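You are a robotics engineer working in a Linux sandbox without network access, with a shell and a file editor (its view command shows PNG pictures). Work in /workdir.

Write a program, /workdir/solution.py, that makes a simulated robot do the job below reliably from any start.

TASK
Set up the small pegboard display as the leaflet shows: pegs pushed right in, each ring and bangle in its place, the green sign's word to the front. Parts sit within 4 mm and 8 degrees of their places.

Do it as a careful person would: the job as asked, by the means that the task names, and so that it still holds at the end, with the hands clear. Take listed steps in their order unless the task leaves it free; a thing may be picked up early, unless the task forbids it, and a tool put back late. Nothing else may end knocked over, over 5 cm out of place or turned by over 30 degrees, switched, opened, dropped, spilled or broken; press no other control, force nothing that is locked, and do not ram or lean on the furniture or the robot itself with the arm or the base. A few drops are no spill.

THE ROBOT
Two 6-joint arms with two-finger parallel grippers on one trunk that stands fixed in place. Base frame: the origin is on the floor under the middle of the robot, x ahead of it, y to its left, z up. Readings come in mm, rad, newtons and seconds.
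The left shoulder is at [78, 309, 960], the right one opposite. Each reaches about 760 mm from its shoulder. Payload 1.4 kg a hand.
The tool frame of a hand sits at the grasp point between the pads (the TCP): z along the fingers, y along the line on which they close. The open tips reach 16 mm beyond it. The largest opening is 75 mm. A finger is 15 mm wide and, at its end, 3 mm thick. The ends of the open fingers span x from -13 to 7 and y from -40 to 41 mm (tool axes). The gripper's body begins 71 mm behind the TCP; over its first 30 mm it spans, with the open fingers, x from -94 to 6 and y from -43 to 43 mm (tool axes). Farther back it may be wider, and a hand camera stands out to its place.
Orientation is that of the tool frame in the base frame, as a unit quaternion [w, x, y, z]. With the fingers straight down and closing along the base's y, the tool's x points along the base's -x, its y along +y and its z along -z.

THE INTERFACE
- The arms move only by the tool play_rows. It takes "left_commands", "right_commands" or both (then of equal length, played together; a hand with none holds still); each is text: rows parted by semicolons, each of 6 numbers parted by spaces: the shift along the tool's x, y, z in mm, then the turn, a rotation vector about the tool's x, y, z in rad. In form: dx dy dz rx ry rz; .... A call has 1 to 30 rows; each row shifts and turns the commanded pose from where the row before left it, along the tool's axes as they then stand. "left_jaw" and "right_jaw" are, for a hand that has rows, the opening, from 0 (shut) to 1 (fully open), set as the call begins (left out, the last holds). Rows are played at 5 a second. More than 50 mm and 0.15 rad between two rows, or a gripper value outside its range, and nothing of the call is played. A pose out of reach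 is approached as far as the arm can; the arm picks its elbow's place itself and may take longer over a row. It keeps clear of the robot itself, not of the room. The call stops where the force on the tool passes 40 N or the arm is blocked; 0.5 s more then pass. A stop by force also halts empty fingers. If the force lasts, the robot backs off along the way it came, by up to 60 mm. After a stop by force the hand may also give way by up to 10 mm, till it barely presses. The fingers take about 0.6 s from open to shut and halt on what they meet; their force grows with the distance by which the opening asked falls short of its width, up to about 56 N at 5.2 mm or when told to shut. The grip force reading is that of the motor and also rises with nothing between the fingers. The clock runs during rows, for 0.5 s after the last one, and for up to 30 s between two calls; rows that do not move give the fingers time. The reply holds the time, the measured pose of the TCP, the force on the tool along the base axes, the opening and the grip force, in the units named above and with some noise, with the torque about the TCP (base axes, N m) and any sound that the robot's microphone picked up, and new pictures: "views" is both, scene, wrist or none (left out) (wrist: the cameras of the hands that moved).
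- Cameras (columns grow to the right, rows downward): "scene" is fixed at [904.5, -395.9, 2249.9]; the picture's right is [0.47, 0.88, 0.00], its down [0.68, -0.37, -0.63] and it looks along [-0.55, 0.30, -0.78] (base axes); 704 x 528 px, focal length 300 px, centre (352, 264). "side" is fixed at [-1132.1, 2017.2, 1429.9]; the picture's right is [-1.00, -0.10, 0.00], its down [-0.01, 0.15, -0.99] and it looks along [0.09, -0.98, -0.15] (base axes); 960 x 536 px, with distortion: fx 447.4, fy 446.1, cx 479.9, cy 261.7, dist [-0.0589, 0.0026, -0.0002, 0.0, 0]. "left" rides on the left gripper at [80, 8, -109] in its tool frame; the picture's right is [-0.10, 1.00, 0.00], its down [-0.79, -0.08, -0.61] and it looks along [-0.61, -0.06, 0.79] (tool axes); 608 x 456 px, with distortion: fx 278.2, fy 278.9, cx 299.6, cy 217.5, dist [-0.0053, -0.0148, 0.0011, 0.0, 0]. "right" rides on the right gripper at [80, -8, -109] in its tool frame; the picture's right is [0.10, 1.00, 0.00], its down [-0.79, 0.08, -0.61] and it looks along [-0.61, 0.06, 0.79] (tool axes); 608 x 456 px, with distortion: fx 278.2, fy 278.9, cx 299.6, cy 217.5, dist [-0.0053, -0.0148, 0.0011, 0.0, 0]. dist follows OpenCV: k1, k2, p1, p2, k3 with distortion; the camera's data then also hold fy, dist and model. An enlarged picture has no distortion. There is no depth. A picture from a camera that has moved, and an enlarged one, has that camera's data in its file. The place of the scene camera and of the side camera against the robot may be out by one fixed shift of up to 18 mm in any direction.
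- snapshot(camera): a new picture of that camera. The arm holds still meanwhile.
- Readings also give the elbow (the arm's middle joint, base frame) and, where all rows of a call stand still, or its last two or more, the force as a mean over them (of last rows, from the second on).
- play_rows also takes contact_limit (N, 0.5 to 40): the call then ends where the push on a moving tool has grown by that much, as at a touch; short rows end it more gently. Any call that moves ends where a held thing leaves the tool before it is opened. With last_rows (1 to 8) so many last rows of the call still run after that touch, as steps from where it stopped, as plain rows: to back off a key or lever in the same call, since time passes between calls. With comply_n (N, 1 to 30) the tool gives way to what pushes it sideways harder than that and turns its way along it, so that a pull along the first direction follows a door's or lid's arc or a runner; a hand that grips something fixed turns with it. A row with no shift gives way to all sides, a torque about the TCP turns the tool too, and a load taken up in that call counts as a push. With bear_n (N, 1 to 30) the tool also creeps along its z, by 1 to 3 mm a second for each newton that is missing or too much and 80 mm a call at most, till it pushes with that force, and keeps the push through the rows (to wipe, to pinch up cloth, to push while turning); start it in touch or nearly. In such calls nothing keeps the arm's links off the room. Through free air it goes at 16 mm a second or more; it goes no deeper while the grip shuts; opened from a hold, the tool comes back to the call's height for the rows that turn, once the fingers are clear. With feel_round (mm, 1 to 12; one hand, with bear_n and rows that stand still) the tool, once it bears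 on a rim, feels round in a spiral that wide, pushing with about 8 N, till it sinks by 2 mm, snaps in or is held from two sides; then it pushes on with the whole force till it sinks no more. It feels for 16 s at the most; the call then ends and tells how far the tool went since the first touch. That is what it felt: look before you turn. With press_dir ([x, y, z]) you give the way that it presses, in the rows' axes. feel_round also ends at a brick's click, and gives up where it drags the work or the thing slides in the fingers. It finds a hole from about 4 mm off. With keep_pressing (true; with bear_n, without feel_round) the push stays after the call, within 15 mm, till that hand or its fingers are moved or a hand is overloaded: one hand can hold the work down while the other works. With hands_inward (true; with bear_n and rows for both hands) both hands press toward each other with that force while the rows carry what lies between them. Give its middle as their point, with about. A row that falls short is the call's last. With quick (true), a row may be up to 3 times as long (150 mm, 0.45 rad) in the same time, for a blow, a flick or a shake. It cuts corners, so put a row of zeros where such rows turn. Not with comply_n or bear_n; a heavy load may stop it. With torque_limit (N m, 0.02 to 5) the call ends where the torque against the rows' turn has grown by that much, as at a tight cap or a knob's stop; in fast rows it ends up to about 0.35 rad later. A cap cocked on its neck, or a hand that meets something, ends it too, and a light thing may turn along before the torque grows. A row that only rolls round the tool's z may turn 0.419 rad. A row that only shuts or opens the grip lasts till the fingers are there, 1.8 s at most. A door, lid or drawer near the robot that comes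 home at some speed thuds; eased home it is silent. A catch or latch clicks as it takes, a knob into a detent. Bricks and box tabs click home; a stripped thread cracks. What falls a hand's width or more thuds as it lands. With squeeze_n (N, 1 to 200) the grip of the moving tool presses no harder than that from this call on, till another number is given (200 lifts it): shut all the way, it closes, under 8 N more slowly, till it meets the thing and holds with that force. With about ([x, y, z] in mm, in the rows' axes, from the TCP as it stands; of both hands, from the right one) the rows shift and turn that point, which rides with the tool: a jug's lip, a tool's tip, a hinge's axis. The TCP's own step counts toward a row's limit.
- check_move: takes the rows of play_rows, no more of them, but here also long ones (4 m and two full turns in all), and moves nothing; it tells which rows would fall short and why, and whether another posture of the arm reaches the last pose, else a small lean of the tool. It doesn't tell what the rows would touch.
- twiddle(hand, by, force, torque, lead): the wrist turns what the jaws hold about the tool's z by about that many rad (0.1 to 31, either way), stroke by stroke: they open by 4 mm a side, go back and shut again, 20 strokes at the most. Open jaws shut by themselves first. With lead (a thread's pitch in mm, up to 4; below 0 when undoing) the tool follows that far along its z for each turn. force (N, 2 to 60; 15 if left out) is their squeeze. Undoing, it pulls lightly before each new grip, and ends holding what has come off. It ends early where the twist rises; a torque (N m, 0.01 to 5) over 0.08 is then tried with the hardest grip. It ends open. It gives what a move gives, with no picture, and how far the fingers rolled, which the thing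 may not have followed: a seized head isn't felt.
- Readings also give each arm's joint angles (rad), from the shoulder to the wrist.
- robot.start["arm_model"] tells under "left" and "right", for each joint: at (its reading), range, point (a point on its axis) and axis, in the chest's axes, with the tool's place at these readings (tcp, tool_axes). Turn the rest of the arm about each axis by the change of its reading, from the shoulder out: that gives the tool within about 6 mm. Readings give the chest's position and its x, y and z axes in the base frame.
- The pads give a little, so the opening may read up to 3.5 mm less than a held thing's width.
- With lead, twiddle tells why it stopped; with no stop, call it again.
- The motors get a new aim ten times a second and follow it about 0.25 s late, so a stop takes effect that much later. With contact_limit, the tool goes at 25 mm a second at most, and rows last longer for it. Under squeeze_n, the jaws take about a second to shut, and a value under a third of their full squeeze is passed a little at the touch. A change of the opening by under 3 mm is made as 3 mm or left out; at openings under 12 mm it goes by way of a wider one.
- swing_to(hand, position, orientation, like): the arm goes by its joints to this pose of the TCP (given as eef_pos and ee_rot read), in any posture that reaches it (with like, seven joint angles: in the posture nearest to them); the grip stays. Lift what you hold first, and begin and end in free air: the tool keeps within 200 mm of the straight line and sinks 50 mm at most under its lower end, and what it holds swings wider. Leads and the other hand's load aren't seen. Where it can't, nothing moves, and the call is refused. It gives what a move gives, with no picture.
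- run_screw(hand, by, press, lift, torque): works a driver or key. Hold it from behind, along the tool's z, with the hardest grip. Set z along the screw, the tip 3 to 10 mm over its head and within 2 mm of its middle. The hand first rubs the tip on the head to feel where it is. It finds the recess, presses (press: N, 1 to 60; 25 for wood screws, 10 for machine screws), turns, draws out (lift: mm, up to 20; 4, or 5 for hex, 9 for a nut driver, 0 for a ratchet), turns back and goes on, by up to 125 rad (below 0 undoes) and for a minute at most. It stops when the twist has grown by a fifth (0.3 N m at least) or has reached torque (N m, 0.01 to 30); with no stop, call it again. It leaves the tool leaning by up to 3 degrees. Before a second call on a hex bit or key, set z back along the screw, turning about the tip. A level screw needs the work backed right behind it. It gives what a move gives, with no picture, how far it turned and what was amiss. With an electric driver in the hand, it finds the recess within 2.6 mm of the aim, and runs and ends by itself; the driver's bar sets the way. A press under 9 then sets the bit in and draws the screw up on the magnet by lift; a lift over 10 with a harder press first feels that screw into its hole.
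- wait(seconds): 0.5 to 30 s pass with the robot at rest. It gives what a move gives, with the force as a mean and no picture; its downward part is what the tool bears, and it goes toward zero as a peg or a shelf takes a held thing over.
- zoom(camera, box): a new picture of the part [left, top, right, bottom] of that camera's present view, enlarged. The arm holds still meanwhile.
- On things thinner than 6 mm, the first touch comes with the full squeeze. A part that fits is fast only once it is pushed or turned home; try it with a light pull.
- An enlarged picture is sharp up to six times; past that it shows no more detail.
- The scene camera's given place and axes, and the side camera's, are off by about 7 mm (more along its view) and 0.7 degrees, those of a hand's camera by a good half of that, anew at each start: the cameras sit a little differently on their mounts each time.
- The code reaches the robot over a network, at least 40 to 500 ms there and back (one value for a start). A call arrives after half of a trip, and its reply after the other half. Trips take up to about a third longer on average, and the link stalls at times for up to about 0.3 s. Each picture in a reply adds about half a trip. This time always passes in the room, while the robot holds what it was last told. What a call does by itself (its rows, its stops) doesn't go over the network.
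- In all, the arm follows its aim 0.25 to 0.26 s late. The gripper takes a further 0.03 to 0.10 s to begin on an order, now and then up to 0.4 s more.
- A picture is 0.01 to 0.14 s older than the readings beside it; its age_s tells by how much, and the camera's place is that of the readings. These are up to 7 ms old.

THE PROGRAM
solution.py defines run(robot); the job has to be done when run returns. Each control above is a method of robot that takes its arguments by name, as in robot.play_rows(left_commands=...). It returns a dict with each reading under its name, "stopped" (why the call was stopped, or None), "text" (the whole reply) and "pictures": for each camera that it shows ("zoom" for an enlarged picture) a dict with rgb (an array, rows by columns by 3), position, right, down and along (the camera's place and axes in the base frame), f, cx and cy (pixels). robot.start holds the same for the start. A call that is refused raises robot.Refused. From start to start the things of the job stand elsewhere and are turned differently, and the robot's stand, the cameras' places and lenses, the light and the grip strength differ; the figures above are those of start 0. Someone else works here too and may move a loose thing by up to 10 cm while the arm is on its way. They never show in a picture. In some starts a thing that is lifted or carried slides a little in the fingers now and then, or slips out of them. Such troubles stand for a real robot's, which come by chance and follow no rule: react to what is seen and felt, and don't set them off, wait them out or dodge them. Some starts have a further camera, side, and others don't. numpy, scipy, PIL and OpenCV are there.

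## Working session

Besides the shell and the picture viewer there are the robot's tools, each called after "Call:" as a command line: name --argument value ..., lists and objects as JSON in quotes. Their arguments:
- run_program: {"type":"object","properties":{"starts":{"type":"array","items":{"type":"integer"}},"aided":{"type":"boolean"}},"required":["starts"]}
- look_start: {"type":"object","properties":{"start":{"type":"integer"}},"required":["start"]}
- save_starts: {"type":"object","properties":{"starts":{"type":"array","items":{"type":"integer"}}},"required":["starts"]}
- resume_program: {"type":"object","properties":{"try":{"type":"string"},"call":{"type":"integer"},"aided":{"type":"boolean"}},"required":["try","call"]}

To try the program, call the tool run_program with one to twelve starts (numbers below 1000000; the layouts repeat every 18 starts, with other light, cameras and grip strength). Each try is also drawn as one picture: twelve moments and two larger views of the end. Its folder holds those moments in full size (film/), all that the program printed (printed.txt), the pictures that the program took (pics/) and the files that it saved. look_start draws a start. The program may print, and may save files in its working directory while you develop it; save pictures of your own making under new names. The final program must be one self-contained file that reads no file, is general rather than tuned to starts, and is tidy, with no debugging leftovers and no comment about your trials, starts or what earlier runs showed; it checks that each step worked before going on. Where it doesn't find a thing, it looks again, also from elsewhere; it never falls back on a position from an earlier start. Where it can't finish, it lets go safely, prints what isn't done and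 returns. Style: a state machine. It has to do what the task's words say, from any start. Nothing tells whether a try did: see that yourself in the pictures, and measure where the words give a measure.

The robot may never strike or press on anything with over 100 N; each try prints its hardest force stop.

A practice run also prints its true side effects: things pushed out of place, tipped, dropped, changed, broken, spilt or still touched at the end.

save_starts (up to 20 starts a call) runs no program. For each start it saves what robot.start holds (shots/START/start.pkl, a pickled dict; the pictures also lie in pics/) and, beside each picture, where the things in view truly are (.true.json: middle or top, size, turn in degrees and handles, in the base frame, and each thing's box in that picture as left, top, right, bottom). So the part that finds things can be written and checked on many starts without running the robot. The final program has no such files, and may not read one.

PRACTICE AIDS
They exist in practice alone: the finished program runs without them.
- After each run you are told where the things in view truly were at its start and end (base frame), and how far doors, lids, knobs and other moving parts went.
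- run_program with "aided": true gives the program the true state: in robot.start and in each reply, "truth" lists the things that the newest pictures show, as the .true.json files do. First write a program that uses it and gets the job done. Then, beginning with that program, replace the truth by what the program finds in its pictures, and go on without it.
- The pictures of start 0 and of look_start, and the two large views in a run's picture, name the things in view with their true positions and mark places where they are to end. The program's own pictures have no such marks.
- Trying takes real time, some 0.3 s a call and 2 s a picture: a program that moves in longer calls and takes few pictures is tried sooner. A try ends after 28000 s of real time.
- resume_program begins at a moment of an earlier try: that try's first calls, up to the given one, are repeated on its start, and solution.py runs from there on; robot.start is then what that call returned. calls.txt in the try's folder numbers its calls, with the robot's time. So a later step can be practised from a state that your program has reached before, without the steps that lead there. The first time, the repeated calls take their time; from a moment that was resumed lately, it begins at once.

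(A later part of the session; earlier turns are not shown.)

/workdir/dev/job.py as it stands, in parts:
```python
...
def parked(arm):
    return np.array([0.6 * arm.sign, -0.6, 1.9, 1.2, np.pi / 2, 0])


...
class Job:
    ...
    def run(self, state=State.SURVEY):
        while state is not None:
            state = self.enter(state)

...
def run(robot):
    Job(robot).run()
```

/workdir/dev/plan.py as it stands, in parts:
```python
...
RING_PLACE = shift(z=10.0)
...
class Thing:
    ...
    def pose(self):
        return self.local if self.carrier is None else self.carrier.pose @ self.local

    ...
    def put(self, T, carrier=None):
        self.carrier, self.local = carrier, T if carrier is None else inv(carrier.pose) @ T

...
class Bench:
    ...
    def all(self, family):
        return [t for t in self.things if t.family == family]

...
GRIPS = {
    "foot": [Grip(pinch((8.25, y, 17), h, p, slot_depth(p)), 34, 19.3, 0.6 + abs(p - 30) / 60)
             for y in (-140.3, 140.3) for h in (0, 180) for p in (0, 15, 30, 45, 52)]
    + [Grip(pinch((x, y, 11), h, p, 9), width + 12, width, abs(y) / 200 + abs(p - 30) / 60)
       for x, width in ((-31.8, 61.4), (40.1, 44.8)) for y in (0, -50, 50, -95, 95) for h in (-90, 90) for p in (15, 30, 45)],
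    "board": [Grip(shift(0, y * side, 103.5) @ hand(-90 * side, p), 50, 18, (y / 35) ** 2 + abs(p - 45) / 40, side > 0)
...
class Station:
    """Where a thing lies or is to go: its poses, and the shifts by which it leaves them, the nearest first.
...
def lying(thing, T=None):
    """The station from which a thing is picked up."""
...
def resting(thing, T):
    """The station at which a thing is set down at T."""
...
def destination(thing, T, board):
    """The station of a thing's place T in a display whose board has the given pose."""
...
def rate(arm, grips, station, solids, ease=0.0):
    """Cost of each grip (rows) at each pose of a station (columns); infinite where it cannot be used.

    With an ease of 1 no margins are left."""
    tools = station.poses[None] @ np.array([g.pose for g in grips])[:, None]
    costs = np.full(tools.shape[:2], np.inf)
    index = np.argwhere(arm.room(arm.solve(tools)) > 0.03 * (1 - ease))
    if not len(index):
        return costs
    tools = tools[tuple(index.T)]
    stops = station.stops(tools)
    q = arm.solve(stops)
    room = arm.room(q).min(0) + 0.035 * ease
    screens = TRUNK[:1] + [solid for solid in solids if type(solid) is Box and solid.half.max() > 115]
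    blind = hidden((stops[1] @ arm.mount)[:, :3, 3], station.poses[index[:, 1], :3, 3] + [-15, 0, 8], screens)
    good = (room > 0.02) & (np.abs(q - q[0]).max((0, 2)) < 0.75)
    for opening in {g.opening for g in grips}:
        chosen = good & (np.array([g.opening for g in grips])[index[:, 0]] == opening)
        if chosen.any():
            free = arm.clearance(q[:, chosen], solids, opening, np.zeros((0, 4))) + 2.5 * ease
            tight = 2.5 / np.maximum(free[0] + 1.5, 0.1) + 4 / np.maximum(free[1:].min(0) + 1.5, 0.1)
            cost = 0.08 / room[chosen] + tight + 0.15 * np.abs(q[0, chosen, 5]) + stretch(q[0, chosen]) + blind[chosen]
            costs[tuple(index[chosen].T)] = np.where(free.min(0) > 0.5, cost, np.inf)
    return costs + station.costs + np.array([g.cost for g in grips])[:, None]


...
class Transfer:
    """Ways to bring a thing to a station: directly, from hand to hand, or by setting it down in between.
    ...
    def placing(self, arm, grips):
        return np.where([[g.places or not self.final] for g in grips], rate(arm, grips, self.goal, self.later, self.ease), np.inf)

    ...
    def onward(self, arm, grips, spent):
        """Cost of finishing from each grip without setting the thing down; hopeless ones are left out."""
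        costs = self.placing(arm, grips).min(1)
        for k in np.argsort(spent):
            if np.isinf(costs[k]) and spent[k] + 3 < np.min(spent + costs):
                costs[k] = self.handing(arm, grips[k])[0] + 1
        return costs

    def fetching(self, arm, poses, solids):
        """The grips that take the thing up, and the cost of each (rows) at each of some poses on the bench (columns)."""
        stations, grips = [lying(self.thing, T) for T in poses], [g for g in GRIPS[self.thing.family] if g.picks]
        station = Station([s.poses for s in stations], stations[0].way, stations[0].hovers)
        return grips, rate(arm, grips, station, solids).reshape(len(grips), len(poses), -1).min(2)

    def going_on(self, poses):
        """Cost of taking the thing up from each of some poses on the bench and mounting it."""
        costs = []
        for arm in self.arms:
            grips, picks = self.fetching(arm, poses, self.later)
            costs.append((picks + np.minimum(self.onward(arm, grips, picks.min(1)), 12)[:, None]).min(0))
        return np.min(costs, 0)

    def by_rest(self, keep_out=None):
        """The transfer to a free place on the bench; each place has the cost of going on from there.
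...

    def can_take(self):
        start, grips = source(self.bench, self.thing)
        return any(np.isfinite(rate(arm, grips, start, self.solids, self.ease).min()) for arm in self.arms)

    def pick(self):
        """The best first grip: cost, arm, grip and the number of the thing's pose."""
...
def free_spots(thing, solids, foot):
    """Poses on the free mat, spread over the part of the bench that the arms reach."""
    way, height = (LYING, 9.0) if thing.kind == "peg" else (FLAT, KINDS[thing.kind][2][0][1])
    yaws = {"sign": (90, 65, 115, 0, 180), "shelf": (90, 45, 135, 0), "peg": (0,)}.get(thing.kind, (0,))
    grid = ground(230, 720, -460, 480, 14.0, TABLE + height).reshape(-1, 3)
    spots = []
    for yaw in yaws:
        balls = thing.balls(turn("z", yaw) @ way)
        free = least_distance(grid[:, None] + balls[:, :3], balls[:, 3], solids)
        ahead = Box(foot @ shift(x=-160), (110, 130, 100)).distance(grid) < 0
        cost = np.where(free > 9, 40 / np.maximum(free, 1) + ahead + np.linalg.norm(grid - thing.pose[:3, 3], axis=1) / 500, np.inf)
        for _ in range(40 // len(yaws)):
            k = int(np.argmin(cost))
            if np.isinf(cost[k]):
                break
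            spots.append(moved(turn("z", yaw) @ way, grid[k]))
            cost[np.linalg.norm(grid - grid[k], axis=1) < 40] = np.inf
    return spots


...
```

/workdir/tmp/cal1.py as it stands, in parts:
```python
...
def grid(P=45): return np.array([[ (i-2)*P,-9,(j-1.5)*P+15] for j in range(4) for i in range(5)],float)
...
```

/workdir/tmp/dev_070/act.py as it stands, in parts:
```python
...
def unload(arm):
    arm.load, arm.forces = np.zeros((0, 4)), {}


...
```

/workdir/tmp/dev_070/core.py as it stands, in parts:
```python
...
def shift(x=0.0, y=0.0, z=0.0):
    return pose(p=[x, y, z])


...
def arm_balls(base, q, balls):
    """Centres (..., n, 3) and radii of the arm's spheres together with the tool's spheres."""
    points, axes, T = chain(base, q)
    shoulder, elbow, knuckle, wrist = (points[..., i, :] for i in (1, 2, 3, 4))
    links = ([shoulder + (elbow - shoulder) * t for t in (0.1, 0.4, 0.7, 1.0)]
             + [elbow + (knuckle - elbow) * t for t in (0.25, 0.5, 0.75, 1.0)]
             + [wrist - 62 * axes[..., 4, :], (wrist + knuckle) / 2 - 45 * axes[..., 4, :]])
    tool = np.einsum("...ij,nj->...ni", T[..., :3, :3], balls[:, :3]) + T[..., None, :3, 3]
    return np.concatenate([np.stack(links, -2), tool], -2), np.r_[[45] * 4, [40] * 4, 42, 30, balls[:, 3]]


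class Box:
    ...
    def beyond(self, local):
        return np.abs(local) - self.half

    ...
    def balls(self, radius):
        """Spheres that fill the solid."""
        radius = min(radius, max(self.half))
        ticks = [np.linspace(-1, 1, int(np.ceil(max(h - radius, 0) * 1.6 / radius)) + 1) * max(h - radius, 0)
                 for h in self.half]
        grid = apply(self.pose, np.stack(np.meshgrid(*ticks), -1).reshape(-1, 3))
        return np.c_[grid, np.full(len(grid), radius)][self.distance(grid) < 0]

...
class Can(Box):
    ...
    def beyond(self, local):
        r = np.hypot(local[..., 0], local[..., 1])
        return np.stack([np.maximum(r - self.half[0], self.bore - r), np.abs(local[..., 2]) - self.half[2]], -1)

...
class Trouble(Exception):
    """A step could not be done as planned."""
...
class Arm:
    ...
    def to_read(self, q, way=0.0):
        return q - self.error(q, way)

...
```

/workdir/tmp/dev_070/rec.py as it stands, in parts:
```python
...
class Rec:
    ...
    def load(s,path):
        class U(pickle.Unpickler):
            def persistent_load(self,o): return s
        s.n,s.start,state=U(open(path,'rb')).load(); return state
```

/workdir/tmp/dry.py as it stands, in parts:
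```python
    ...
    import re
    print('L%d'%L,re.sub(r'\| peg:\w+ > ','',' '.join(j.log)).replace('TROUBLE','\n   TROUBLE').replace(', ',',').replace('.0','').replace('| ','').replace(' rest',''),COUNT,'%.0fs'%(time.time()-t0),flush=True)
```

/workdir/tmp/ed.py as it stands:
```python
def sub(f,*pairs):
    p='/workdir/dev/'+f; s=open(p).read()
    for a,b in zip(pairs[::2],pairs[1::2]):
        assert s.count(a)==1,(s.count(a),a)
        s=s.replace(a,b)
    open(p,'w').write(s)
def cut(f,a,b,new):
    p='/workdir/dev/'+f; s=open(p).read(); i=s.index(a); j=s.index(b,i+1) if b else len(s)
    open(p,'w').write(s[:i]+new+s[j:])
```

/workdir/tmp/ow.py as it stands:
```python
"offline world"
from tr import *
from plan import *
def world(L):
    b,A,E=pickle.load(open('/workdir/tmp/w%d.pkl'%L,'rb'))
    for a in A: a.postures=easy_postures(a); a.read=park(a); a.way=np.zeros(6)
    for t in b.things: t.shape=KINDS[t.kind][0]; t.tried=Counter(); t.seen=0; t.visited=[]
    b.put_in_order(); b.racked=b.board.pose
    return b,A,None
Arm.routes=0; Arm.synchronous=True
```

```bash
cd /workdir/tmp; export OMP_NUM_THREADS=1 OPENBLAS_NUM_THREADS=1; pkill -f dry.py; cat > v2.py <<'EOT'
from ow import *
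from job import *
np.set_printoptions(precision=1,suppress=True,linewidth=200)
d,st=pickle.load(open('dry12.pkl','rb')); b=d['bench']; A=d['arms']
for x in b.things: x.visited=[]
for a in A: unload(a); a.read=a.to_read(parked(a))
t=b.all('ring')[0]; t.put(shift(653,-237,TABLE+4.5)); b.all('ring')[1].put(shift(565,-200,TABLE+4.5))
goal=destination(t,b.all('cone')[0].pose@RING_PLACE,b.board.pose)
p=Transfer(b,A,t,goal)
for arm in A: print(arm.name,p.placing(arm,GRIPS['ring']).min(1))
spots=free_spots(t,p.solids,b.foot.pose); P=np.array(spots)[:,:2,3]
g=p.going_on(spots); r=p.by_rest(); pl=r.placing(A[1],GRIPS['ring']).reshape(len(GRIPS['ring']),len(spots),-1).min(2)
fl=p.fetching(A[0],spots,p.solids)[1]; fr=p.fetching(A[1],spots,p.solids)[1]
for k in np.argsort(g)[:22]: print(P[k],'%.1f'%g[k],'L',fl[:4,k],'R',fr[:4,k],'place R',pl[6:,k])
EOT
python v2.py
```

```text
left [1.9 2.1 inf inf inf inf inf inf inf inf inf]
right [inf inf inf inf inf inf inf inf inf inf inf]
[ 468. -194.] 12.6 L [inf inf inf inf] R [1.3 1.2 1.2 1. ] place R [13.5 13.2 13.3 14.2 15.4]
[ 510. -194.] 12.6 L [inf inf inf inf] R [2.6 2.4 2.1 1.1] place R [13.5 13.2 13.3 14.2 15.3]
[ 524. -152.] 12.6 L [inf inf inf inf] R [3.3 1.5 1.2 1.2] place R [13.7 13.2 13.4 14.2 15.3]
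[ 426. -166.] 12.6 L [inf inf inf inf] R [inf inf inf  1.] place R [13.5 13.2 13.4 14.3 16.2]
[ 426. -208.] 12.6 L [inf inf inf inf] R [inf inf 1.2 1. ] place R [13.5 13.2 13.4 14.3 15.7]
[ 524. -236.] 12.6 L [inf inf inf inf] R [1.4 1.  1.1 1.1] place R [13.6 13.2 13.4 14.2 15.3]
[ 566. -264.] 12.6 L [inf inf inf inf] R [1.  1.1 1.1 1.2] place R [14.5 13.2 13.4 14.3 15.3]
[ 482. -152.] 12.7 L [inf inf inf inf] R [inf 4.3 3.3 1.1] place R [13.7 13.4 13.5 14.4 15.5]
[ 524. -306.] 12.7 L [inf inf inf inf] R [inf inf 1.6 1.4] place R [13.7 13.4 13.6 14.4 15.4]
[ 566. -306.] 12.7 L [inf inf inf inf] R [1.2 1.3 1.3 1.4] place R [14.6 13.4 13.6 14.4 15.5]
[ 566. -138.] 12.8 L [inf inf inf inf] R [2.  2.  2.1 2.3] place R [ inf 13.7 13.6 14.4 15.4]
[ 608. -278.] 12.9 L [inf inf inf inf] R [1.4 1.5 1.6 1.7] place R [ inf 14.3 13.7 14.5 15.6]
[ 608. -236.] 12.9 L [inf inf inf inf] R [2.2 2.2 2.4 2.6] place R [ inf 14.6 13.8 14.6 15.6]
[566. -96.] 12.9 L [inf inf inf inf] R [2.4 2.2 2.3 2.5] place R [ inf 14.3 13.9 14.7 15.7]
[ 608. -166.] 13.0 L [inf inf inf inf] R [2.1 2.2 2.4 2.7] place R [ inf 15.8 14.1 14.7 15.7]
[ 608. -124.] 13.2 L [inf inf inf inf] R [3.8 3.6 3.7 4.1] place R [ inf  inf 14.4 14.9 15.8]
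[608. 212.] 13.2 L [inf inf inf inf] R [inf inf inf inf] place R [inf inf inf inf inf]
[ 650. -278.] 13.9 L [inf inf inf inf] R [inf inf 7.3 inf] place R [ inf  inf 16.1 15.7 16.6]
[608. -82.] 13.9 L [inf inf inf inf] R [inf inf inf inf] place R [ inf  inf 16.1 15.8 16.6]
[ 650. -236.] 13.9 L [inf inf inf inf] R [inf inf inf inf] place R [ inf  inf 16.4 15.8 16.6]
[ 650. -194.] 14.0 L [inf inf inf inf] R [inf 5.1 5.2 5.7] place R [ inf  inf 17.1 16.  16.7]
[ 650. -152.] 14.2 L [inf inf inf inf] R [inf inf inf inf] place R [ inf  inf  inf 16.4 16.9]
```

```bash
cd /workdir/tmp; export OMP_NUM_THREADS=1 OPENBLAS_NUM_THREADS=1; cat > e1.py <<'EOT'
from ed import *
cut('plan.py','    def fetching(self, arm, poses, solids):','    def can_take(self):','''    def going_on(self, poses, solids):
        """For each of some poses on the bench: the cost of taking the thing up there, and that of also mounting it."""
        stations, grips = [lying(self.thing, T) for T in poses], [g for g in GRIPS[self.thing.family] if g.picks]
        station = Station([s.poses for s in stations], stations[0].way, stations[0].hovers)
        picks = [rate(arm, grips, station, solids).reshape(len(grips), len(poses), -1).min(2) for arm in self.arms]
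        whole = [costs + self.onward(arm, grips, costs.min(1))[:, None] for arm, costs in zip(self.arms, picks)]
        return np.min(picks, (0, 1)), np.min(whole, (0, 1))

    def by_rest(self, keep_out=None):
        """The transfer to a free place on the bench; each place has the cost of going on from there.

        A place from which it cannot go on, or at which it cannot stay, may still bring it nearer to a good one.
        Places at which it has been before give way to others."""
        thing, foot = self.thing, self.bench.foot.pose
        spots = free_spots(thing, self.solids + self.later + (keep_out or []), foot)
        if not spots:
            raise Trouble("there is no free place for the %s" % thing.kind)

        def distances(poses, places):
            return np.linalg.norm(np.array(poses)[:, None, :3, 3] - np.reshape(places, (-1, 3)), axis=2)

        def staleness(poses):
            return 3.0 * np.sum(distances(poses, thing.visited) < 35, 1)

        def detour(poses, costs):
            return 7 + staleness(poses) + np.min(np.minimum(costs, 30) + distances(poses, np.array(spots)[:, :3, 3]) / 60, 1)

        picks, costs = self.going_on(spots, self.later)
        costs = np.minimum(costs + staleness(spots), picks + detour(spots, costs + staleness(spots)))
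        if keep_out:
            passing = free_spots(thing, self.solids, foot)
            spots, costs = spots + passing, np.r_[costs, self.going_on(passing, self.solids)[0] + detour(passing, costs) + 12]
        stations = [resting(thing, T) for T in spots]
        rests = Station([s.poses for s in stations], stations[0].way, stations[0].hovers, np.repeat(costs, len(stations[0].poses)))
        return Transfer(self.bench, self.arms, thing, rests, ease=self.ease, final=False)

''')
sub('plan.py','''        for _ in range(40 // len(yaws)):
''','''        for _ in range(120 // len(yaws)):
''','''            cost[np.linalg.norm(grid - grid[k], axis=1) < 40] = np.inf
''','''            cost[np.linalg.norm(grid - grid[k], axis=1) < 41] = np.inf
''','''costs, 30) + distances''','''costs, 30) + distances''','''self.going_on(passing, self.solids)[0] + detour(passing, costs) + 12]''','''self.going_on(passing, self.solids)[0] + detour(passing, costs)]''',
'''np.min(np.minimum(costs, 30) + distances(poses, np.array(spots)[:, :3, 3]) / 60, 1)''','''np.min(costs + distances(poses, np.array(spots)[:, :3, 3]) / 60, 1)''',
'''picks + detour(spots, costs + staleness(spots)))''','''picks + detour(spots, np.minimum(costs + staleness(spots), 25)))''')
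EOT
python e1.py; (/usr/bin/time -f %MkB python dry.py 10 28 46 > d0.txt 2>&1 &) ; (/usr/bin/time -f %MkB python dry.py 12 30 48 > d1.txt 2>&1 &); sleep 560; cat d0.txt d1.txt
```

```text
bash: line 292: /usr/bin/time: No such file or directory
bash: line 292: /usr/bin/time: No such file or directory
```

```bash
cd /workdir/tmp; export OMP_NUM_THREADS=1 OPENBLAS_NUM_THREADS=1; sed -i "s/COUNT,'%.0fs'%(time.time()-t0)/COUNT,'%.0fs %dMB'%(time.time()-t0,__import__('resource').getrusage(0).ru_maxrss\/1000)/" dry.py; (python dry.py 10 28 46 > d0.txt 2>&1 &) ; (python dry.py 12 30 48 > d1.txt 2>&1 &); sleep 20; cat d0.txt d1.txt; sleep 540; cat d0.txt d1.txt
```

```text
L10 ~orange:r2[384,72] ~pink:r7[384,-152] ~purple:r9[664,-334] ~cone:r6 (PICK 15s)[580,-348] ~cone:r15[453,-124] ~ring:r7[370,2] ~ring:r10[538,-362] slide[665,-90,-157] slide[662,-91,-139] slide[662,-92,-72] slide[550,-178,-44] board:l6 > q1.8 shelf:l6 > cone:r6[454,-82] cone:r1 q1.1 cone:r2 q1.1 ring:r8[482,-68] ring:l8[510,-40] ring:r7[510,-40] ring:r8[622,-250] ring:r0 q1 ring:r8[454,-110] ring:r1 q1.3 orange:l2 teal:r8 pink:r8 purple:r4 sign:l2[412,114] sign:r8 q1.3 [776, 282] 244s 519MB
L12 (PREPARE 22s) ~sign:l2[622,478] ~cone:r6 (PICK 23s)[412,-26] ~cone:r6 (PICK 24s)[370,198] slide[571,105,168] slide[572,104,90] slide[528,105,32] board:l2 q1.5 shelf:l6 > cone:l2 q1.6 cone:l6 (PICK 19s)[328,240] cone:l1 q1.4 ring:r8[314,156] ring:l0 q1.5 ring:r9[314,156] ring:l0 q1.3 orange:r6 teal:r0 pink:l3 purple:r0 sign:l3 q1.2 [626, 229] 220s 966MB
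L30 (PREPARE 22s) ~sign:l3[412,-180] ~cone:r6 (PICK 25s)[370,156] ~cone:r6 (PICK 27s)[370,212] slide[569,102,136] slide[543,102,31] board:l2 q1.3 shelf:l10 > cone:l2 q1.5 cone:l1 q1.4 ring:r8[328,156] ring:l0 q1.5 ring:r9[328,156] ring:l0 q1.4 orange:r2 teal:r6 pink:l3 purple:r7[454,-40] purple:l3 sign:l4 q1.4 [609, 226] 213s 1000MB
```

```bash
cd /workdir; cat tmp/d0.txt tmp/d1.txt | tail -n +2 | grep -v "^L12\|^L30"; sed -n 203,262p dev/core.py; grep -n "def clearance" -A22 dev/core.py
```

```text
    def distance(self, points):
        d = self.beyond((points - self.pose[:3, 3]) @ self.pose[:3, :3])
        return np.linalg.norm(np.maximum(d, 0), axis=-1) + np.minimum(d.max(-1), 0)

    def balls(self, radius):
        """Spheres that fill the solid."""
        radius = min(radius, max(self.half))
        ticks = [np.linspace(-1, 1, int(np.ceil(max(h - radius, 0) * 1.6 / radius)) + 1) * max(h - radius, 0)
                 for h in self.half]
        grid = apply(self.pose, np.stack(np.meshgrid(*ticks), -1).reshape(-1, 3))
        return np.c_[grid, np.full(len(grid), radius)][self.distance(grid) < 0]

    def crossing(self, eye, points):
        """Where the lines from the eye (0) to the points (1) enter and leave the box."""
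        start = apply(inv(self.pose), eye)
        way = apply(inv(self.pose), points) - start
        way = np.where(np.abs(way) < 1e-9, 1e-9, way)
        a, b = (-self.half - start) / way, (self.half - start) / way
        return np.maximum(np.minimum(a, b).max(1), 0), np.minimum(np.maximum(a, b).min(1), 0.995)

    def hides(self, eye, points):
        """Which points have the solid between them and the eye."""
        return np.less(*self.crossing(eye, points))


class Can(Box):
    """A cylinder about z, which may have a bore."""
    bore = -np.inf

    def bored(self, radius):
        self.bore = radius
        return self

    def beyond(self, local):
        r = np.hypot(local[..., 0], local[..., 1])
        return np.stack([np.maximum(r - self.half[0], self.bore - r), np.abs(local[..., 2]) - self.half[2]], -1)

    def hides(self, eye, points):
        hit = super().hides(eye, points)
        if hit.any():
            along = np.linspace(*self.crossing(eye, points[hit]), 24)[..., None]
            hit[hit] = (self.distance(eye + along * (points[hit] - eye)) < 0).any(0)
        return hit


def distances(centres, radii, solids):
    """Least distance of spheres (..., n) from each of the solids (..., k); far ones count as 30 mm away."""
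    flat = centres.reshape(-1, len(radii), 3)
    low, high = flat.min(0) - radii[:, None] - 30, flat.max(0) + radii[:, None] + 30
    found = np.full(centres.shape[:-2] + (len(solids),), 30.0)
    for k, solid in enumerate(solids):
        near = np.all((solid.high > low) & (solid.low < high), 1)
        if near.any():
            found[..., k] = (solid.distance(centres[..., near, :]) - radii[near]).min(-1)
    return found


def least_distance(centres, radii, solids):
    return distances(centres, radii, solids).min(-1, initial=30.0)

356:    def clearances(self, q, solids, gap=None, load=None):
357-        """Distances (mm) of the arm and what it holds from the table, the trunk, its own shoulder and each solid."""
358-        balls = hand_balls(self.gap if gap is None else gap)
359-        centres, radii = arm_balls(self.base, q, np.vstack([balls, self.load if load is None else load]))
360-        table, others = (centres[..., 2] - radii).min(-1) - TABLE + 3, distances(centres, radii, solids)
361-        centres, radii = arm_balls(self.stand, self.to_read(q), balls)
362-        own = np.linalg.norm(centres[..., 10:, None, :] - centres[..., None, :2, :], axis=-1) - radii[10:, None] - radii[:2]
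363-        robot = [table, least_distance(centres[..., 4:, :], radii[4:] + 14 * (radii[4:] > 35), TRUNK), own.min((-1, -2))]
364-        return np.concatenate([np.stack(robot, -1), others], -1)
365-
366:    def clearance(self, q, solids, gap=None, load=None):
367-        return self.clearances(q, solids, gap, load).min(-1)
368-
369-    def apart(self, q, gap=None, load=None, other=None):
370-        """Least distance from the other arm."""
371-        load = self.load if load is None else load
372-        mine, r = arm_balls(self.base, q, np.vstack([hand_balls(self.gap if gap is None else gap), load]))
373-        o = self.other
374-        theirs, s = arm_balls(o.base, o.q if other is None else other, np.vstack([hand_balls(o.gap), o.load]))
375-        square = (mine ** 2).sum(-1)[..., None] + (theirs ** 2).sum(-1) - 2 * mine @ theirs.T
376-        return (np.sqrt(np.maximum(square, 0)) - r[:, None] - s).min((-1, -2))
377-
378-    def route(self, goal, solids, margin=18.0, upright=None):
379-        """A free way through joint space to the goal, as a list of corners."""
380-        start = self.q
381-
382-        def free(q):
383-            return np.c_[self.clearances(q, solids), self.apart(q) - 15]
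384-
385-        ends = np.array([start, goal])
386-        near = free(ends) - 2
387-        if upright is not None:
388-            least_upright = min(0.9, (forward(self.base, ends)[:, 2, :3] @ upright).min() - 0.05)
```

```bash
cd /workdir/tmp; export OMP_NUM_THREADS=1 OPENBLAS_NUM_THREADS=1; pkill -f dry.py; cat > e1.py <<'EOT'
from ed import *
sub('plan.py','''        chosen = good & (np.array([g.opening for g in grips])[index[:, 0]] == opening)
        if chosen.any():
''','''        alike = np.flatnonzero(good & (np.array([g.opening for g in grips])[index[:, 0]] == opening))
        for chosen in (alike[k:k + 120] for k in range(0, len(alike), 120)):
''','''        for _ in range(120 // len(yaws)):
''','''        for _ in range(100 // len(yaws)):
''','''axis=1) < 41] = np.inf
    return spots
''','''axis=1) < 41] = np.inf
    return sorted(spots, key=lambda T: T[1, 3])
''')
EOT
python e1.py; cat > v3.py <<'EOT'
from ow import *
from job import *
import cProfile,pstats
d,st=pickle.load(open('dry12.pkl','rb')); b=d['bench']; A=d['arms']
for x in b.things: x.visited=[]
for a in A: unload(a); a.read=a.to_read(parked(a))
t=b.all('ring')[0]; t.put(shift(653,-237,TABLE+4.5)); b.all('ring')[1].put(shift(565,-200,TABLE+4.5))
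goal=destination(t,b.all('cone')[0].pose@RING_PLACE,b.board.pose)
p=Transfer(b,A,t,goal)
cProfile.run('r=p.by_rest().pick()','prof'); pstats.Stats('prof').sort_stats('tottime').print_stats(8)
print(r[0],__import__('resource').getrusage(0).ru_maxrss/1000)
EOT
python v3.py | grep -v "^$" | cut -c1-150
```

```text
Tue Dec 29 11:18:03 2026    prof
         280392 function calls (280371 primitive calls) in 5.935 seconds
   Ordered by: internal time
   List reduced from 214 to 8 due to restriction <8>
   ncalls  tottime  percall  cumtime  percall filename:lineno(function)
    18220    2.435    0.000    2.435    0.000 {method 'reduce' of 'numpy.ufunc' objects}
      222    0.739    0.003    0.739    0.003 {built-in method numpy._core._multiarray_umath.c_einsum}
      223    0.484    0.002    3.849    0.017 /workdir/dev/core.py:248(distances)
     2649    0.423    0.000    3.018    0.001 /workdir/dev/core.py:203(distance)
     1927    0.332    0.000    0.394    0.000 /workdir/dev/core.py:236(beyond)
      470    0.193    0.000    0.430    0.001 /workdir/dev/core.py:92(chain)
      111    0.123    0.001    5.332    0.048 /workdir/dev/core.py:356(clearances)
6.3083397323377275 142.32
```

```bash
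cd /workdir/tmp; export OMP_NUM_THREADS=1 OPENBLAS_NUM_THREADS=1; cat > e1.py <<'EOT'
from ed import *
sub('core.py','''        d = self.beyond((points - self.pose[:3, 3]) @ self.pose[:3, :3])
        return np.linalg.norm(np.maximum(d, 0), axis=-1) + np.minimum(d.max(-1), 0)
''','''        d = np.moveaxis(self.beyond((points - self.pose[:3, 3]) @ self.pose[:3, :3]), -1, 0).copy()
        return np.linalg.norm(np.maximum(d, 0), axis=0) + np.minimum(d.max(0), 0)
''','''    tool = np.einsum("...ij,nj->...ni", T[..., :3, :3], balls[:, :3]) + T[..., None, :3, 3]
''','''    tool = balls[:, :3] @ np.swapaxes(T[..., :3, :3], -1, -2) + T[..., None, :3, 3]
''')
EOT
python e1.py; python v3.py | grep -v "^$" | cut -c1-150 | tail -9; (python dry.py 17 10 > d0.txt 2>&1 &) ; (python dry.py 0 14 > d1.txt 2>&1 &); sleep 240; cat d0.txt d1.txt
```

```text
    18220    0.600    0.000    0.600    0.000 {method 'reduce' of 'numpy.ufunc' objects}
      223    0.560    0.003    2.489    0.011 /workdir/dev/core.py:248(distances)
     2649    0.528    0.000    1.439    0.001 /workdir/dev/core.py:203(distance)
     1927    0.436    0.000    0.495    0.000 /workdir/dev/core.py:236(beyond)
      470    0.261    0.001    0.594    0.001 /workdir/dev/core.py:92(chain)
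      111    0.165    0.001    3.519    0.032 /workdir/dev/core.py:356(clearances)
      223    0.160    0.001    0.236    0.001 /workdir/dev/plan.py:97(distance)
6.3083397323377275 142.46
L17 (PREPARE 20s) ~shelf:l2[426,198] ~sign:l3[370,30] slide[572,16,32] board:l3 q1.2 shelf:l10 > cone:r2 q0.9 cone:r11[398,142] cone:l0 q1 ring:r8[398,142] ring:l0 q1.5 ring:r10[370,-68] ring:l7[384,142] ring:l0 q0.9 orange:r3 teal:r0 pink:r0 purple:r0 sign:l4 q1 [588, 223] 132s 519MB
L0 (PREPARE 20s) ~shelf:l2[398,254] ~sign:l3[678,366] slide[531,95,32] board:l2 q1.5 shelf:l6 > cone:r6[454,2] cone:l3 q1.5 cone:r8[356,212] cone:l0 q1.4 ring:r8[356,198] ring:l0 q1.4 ring:r8[356,198] ring:l1 q1.2 orange:r6 teal:r0 pink:r0 purple:r9 sign:l3 q1.2 [592, 223] 153s 709MB
```

```bash
cd /workdir; pkill -f dry.py; cat tmp/d0.txt | tail -5; cat tmp/d1.txt | tail -5; cat solution.py; cat tmp/full.sh; wc -l dev/*.py; free -m
```

```text
L17 (PREPARE 20s) ~shelf:l2[426,198] ~sign:l3[370,30] slide[572,16,32] board:l3 q1.2 shelf:l10 > cone:r2 q0.9 cone:r11[398,142] cone:l0 q1 ring:r8[398,142] ring:l0 q1.5 ring:r10[370,-68] ring:l7[384,142] ring:l0 q0.9 orange:r3 teal:r0 pink:r0 purple:r0 sign:l4 q1 [588, 223] 132s 519MB
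L0 (PREPARE 20s) ~shelf:l2[398,254] ~sign:l3[678,366] slide[531,95,32] board:l2 q1.5 shelf:l6 > cone:r6[454,2] cone:l3 q1.5 cone:r8[356,212] cone:l0 q1.4 ring:r8[356,198] ring:l0 q1.4 ring:r8[356,198] ring:l1 q1.2 orange:r6 teal:r0 pink:r0 purple:r9 sign:l3 q1.2 [592, 223] 153s 709MB
import sys; sys.path.insert(0,'/workdir/dev')
from dbg import *
def run(robot):
    begin(robot,lambda j,s: j.troubles[j.step]>=5)
#!/bin/bash
# usage: full.sh 'stop expression'
cat > /workdir/solution.py <<EOT
import sys; sys.path.insert(0,'/workdir/dev')
from dbg import *
def run(robot):
    begin(robot,lambda j,s: $1)
EOT
   359 dev/act.py
   223 dev/cal.py
   604 dev/core.py
   126 dev/dbg.py
   185 dev/find.py
   693 dev/job.py
   727 dev/plan.py
    25 dev/rec.py
   257 dev/see.py
    39 dev/tmplook.py
    17 dev/tmpsurvey.py
    38 dev/tmpx.py
  3293 total
               total        used        free      shared  buff/cache   available
Mem:            3984         406        3438          13         423        3577
Swap:              0           0           0
```

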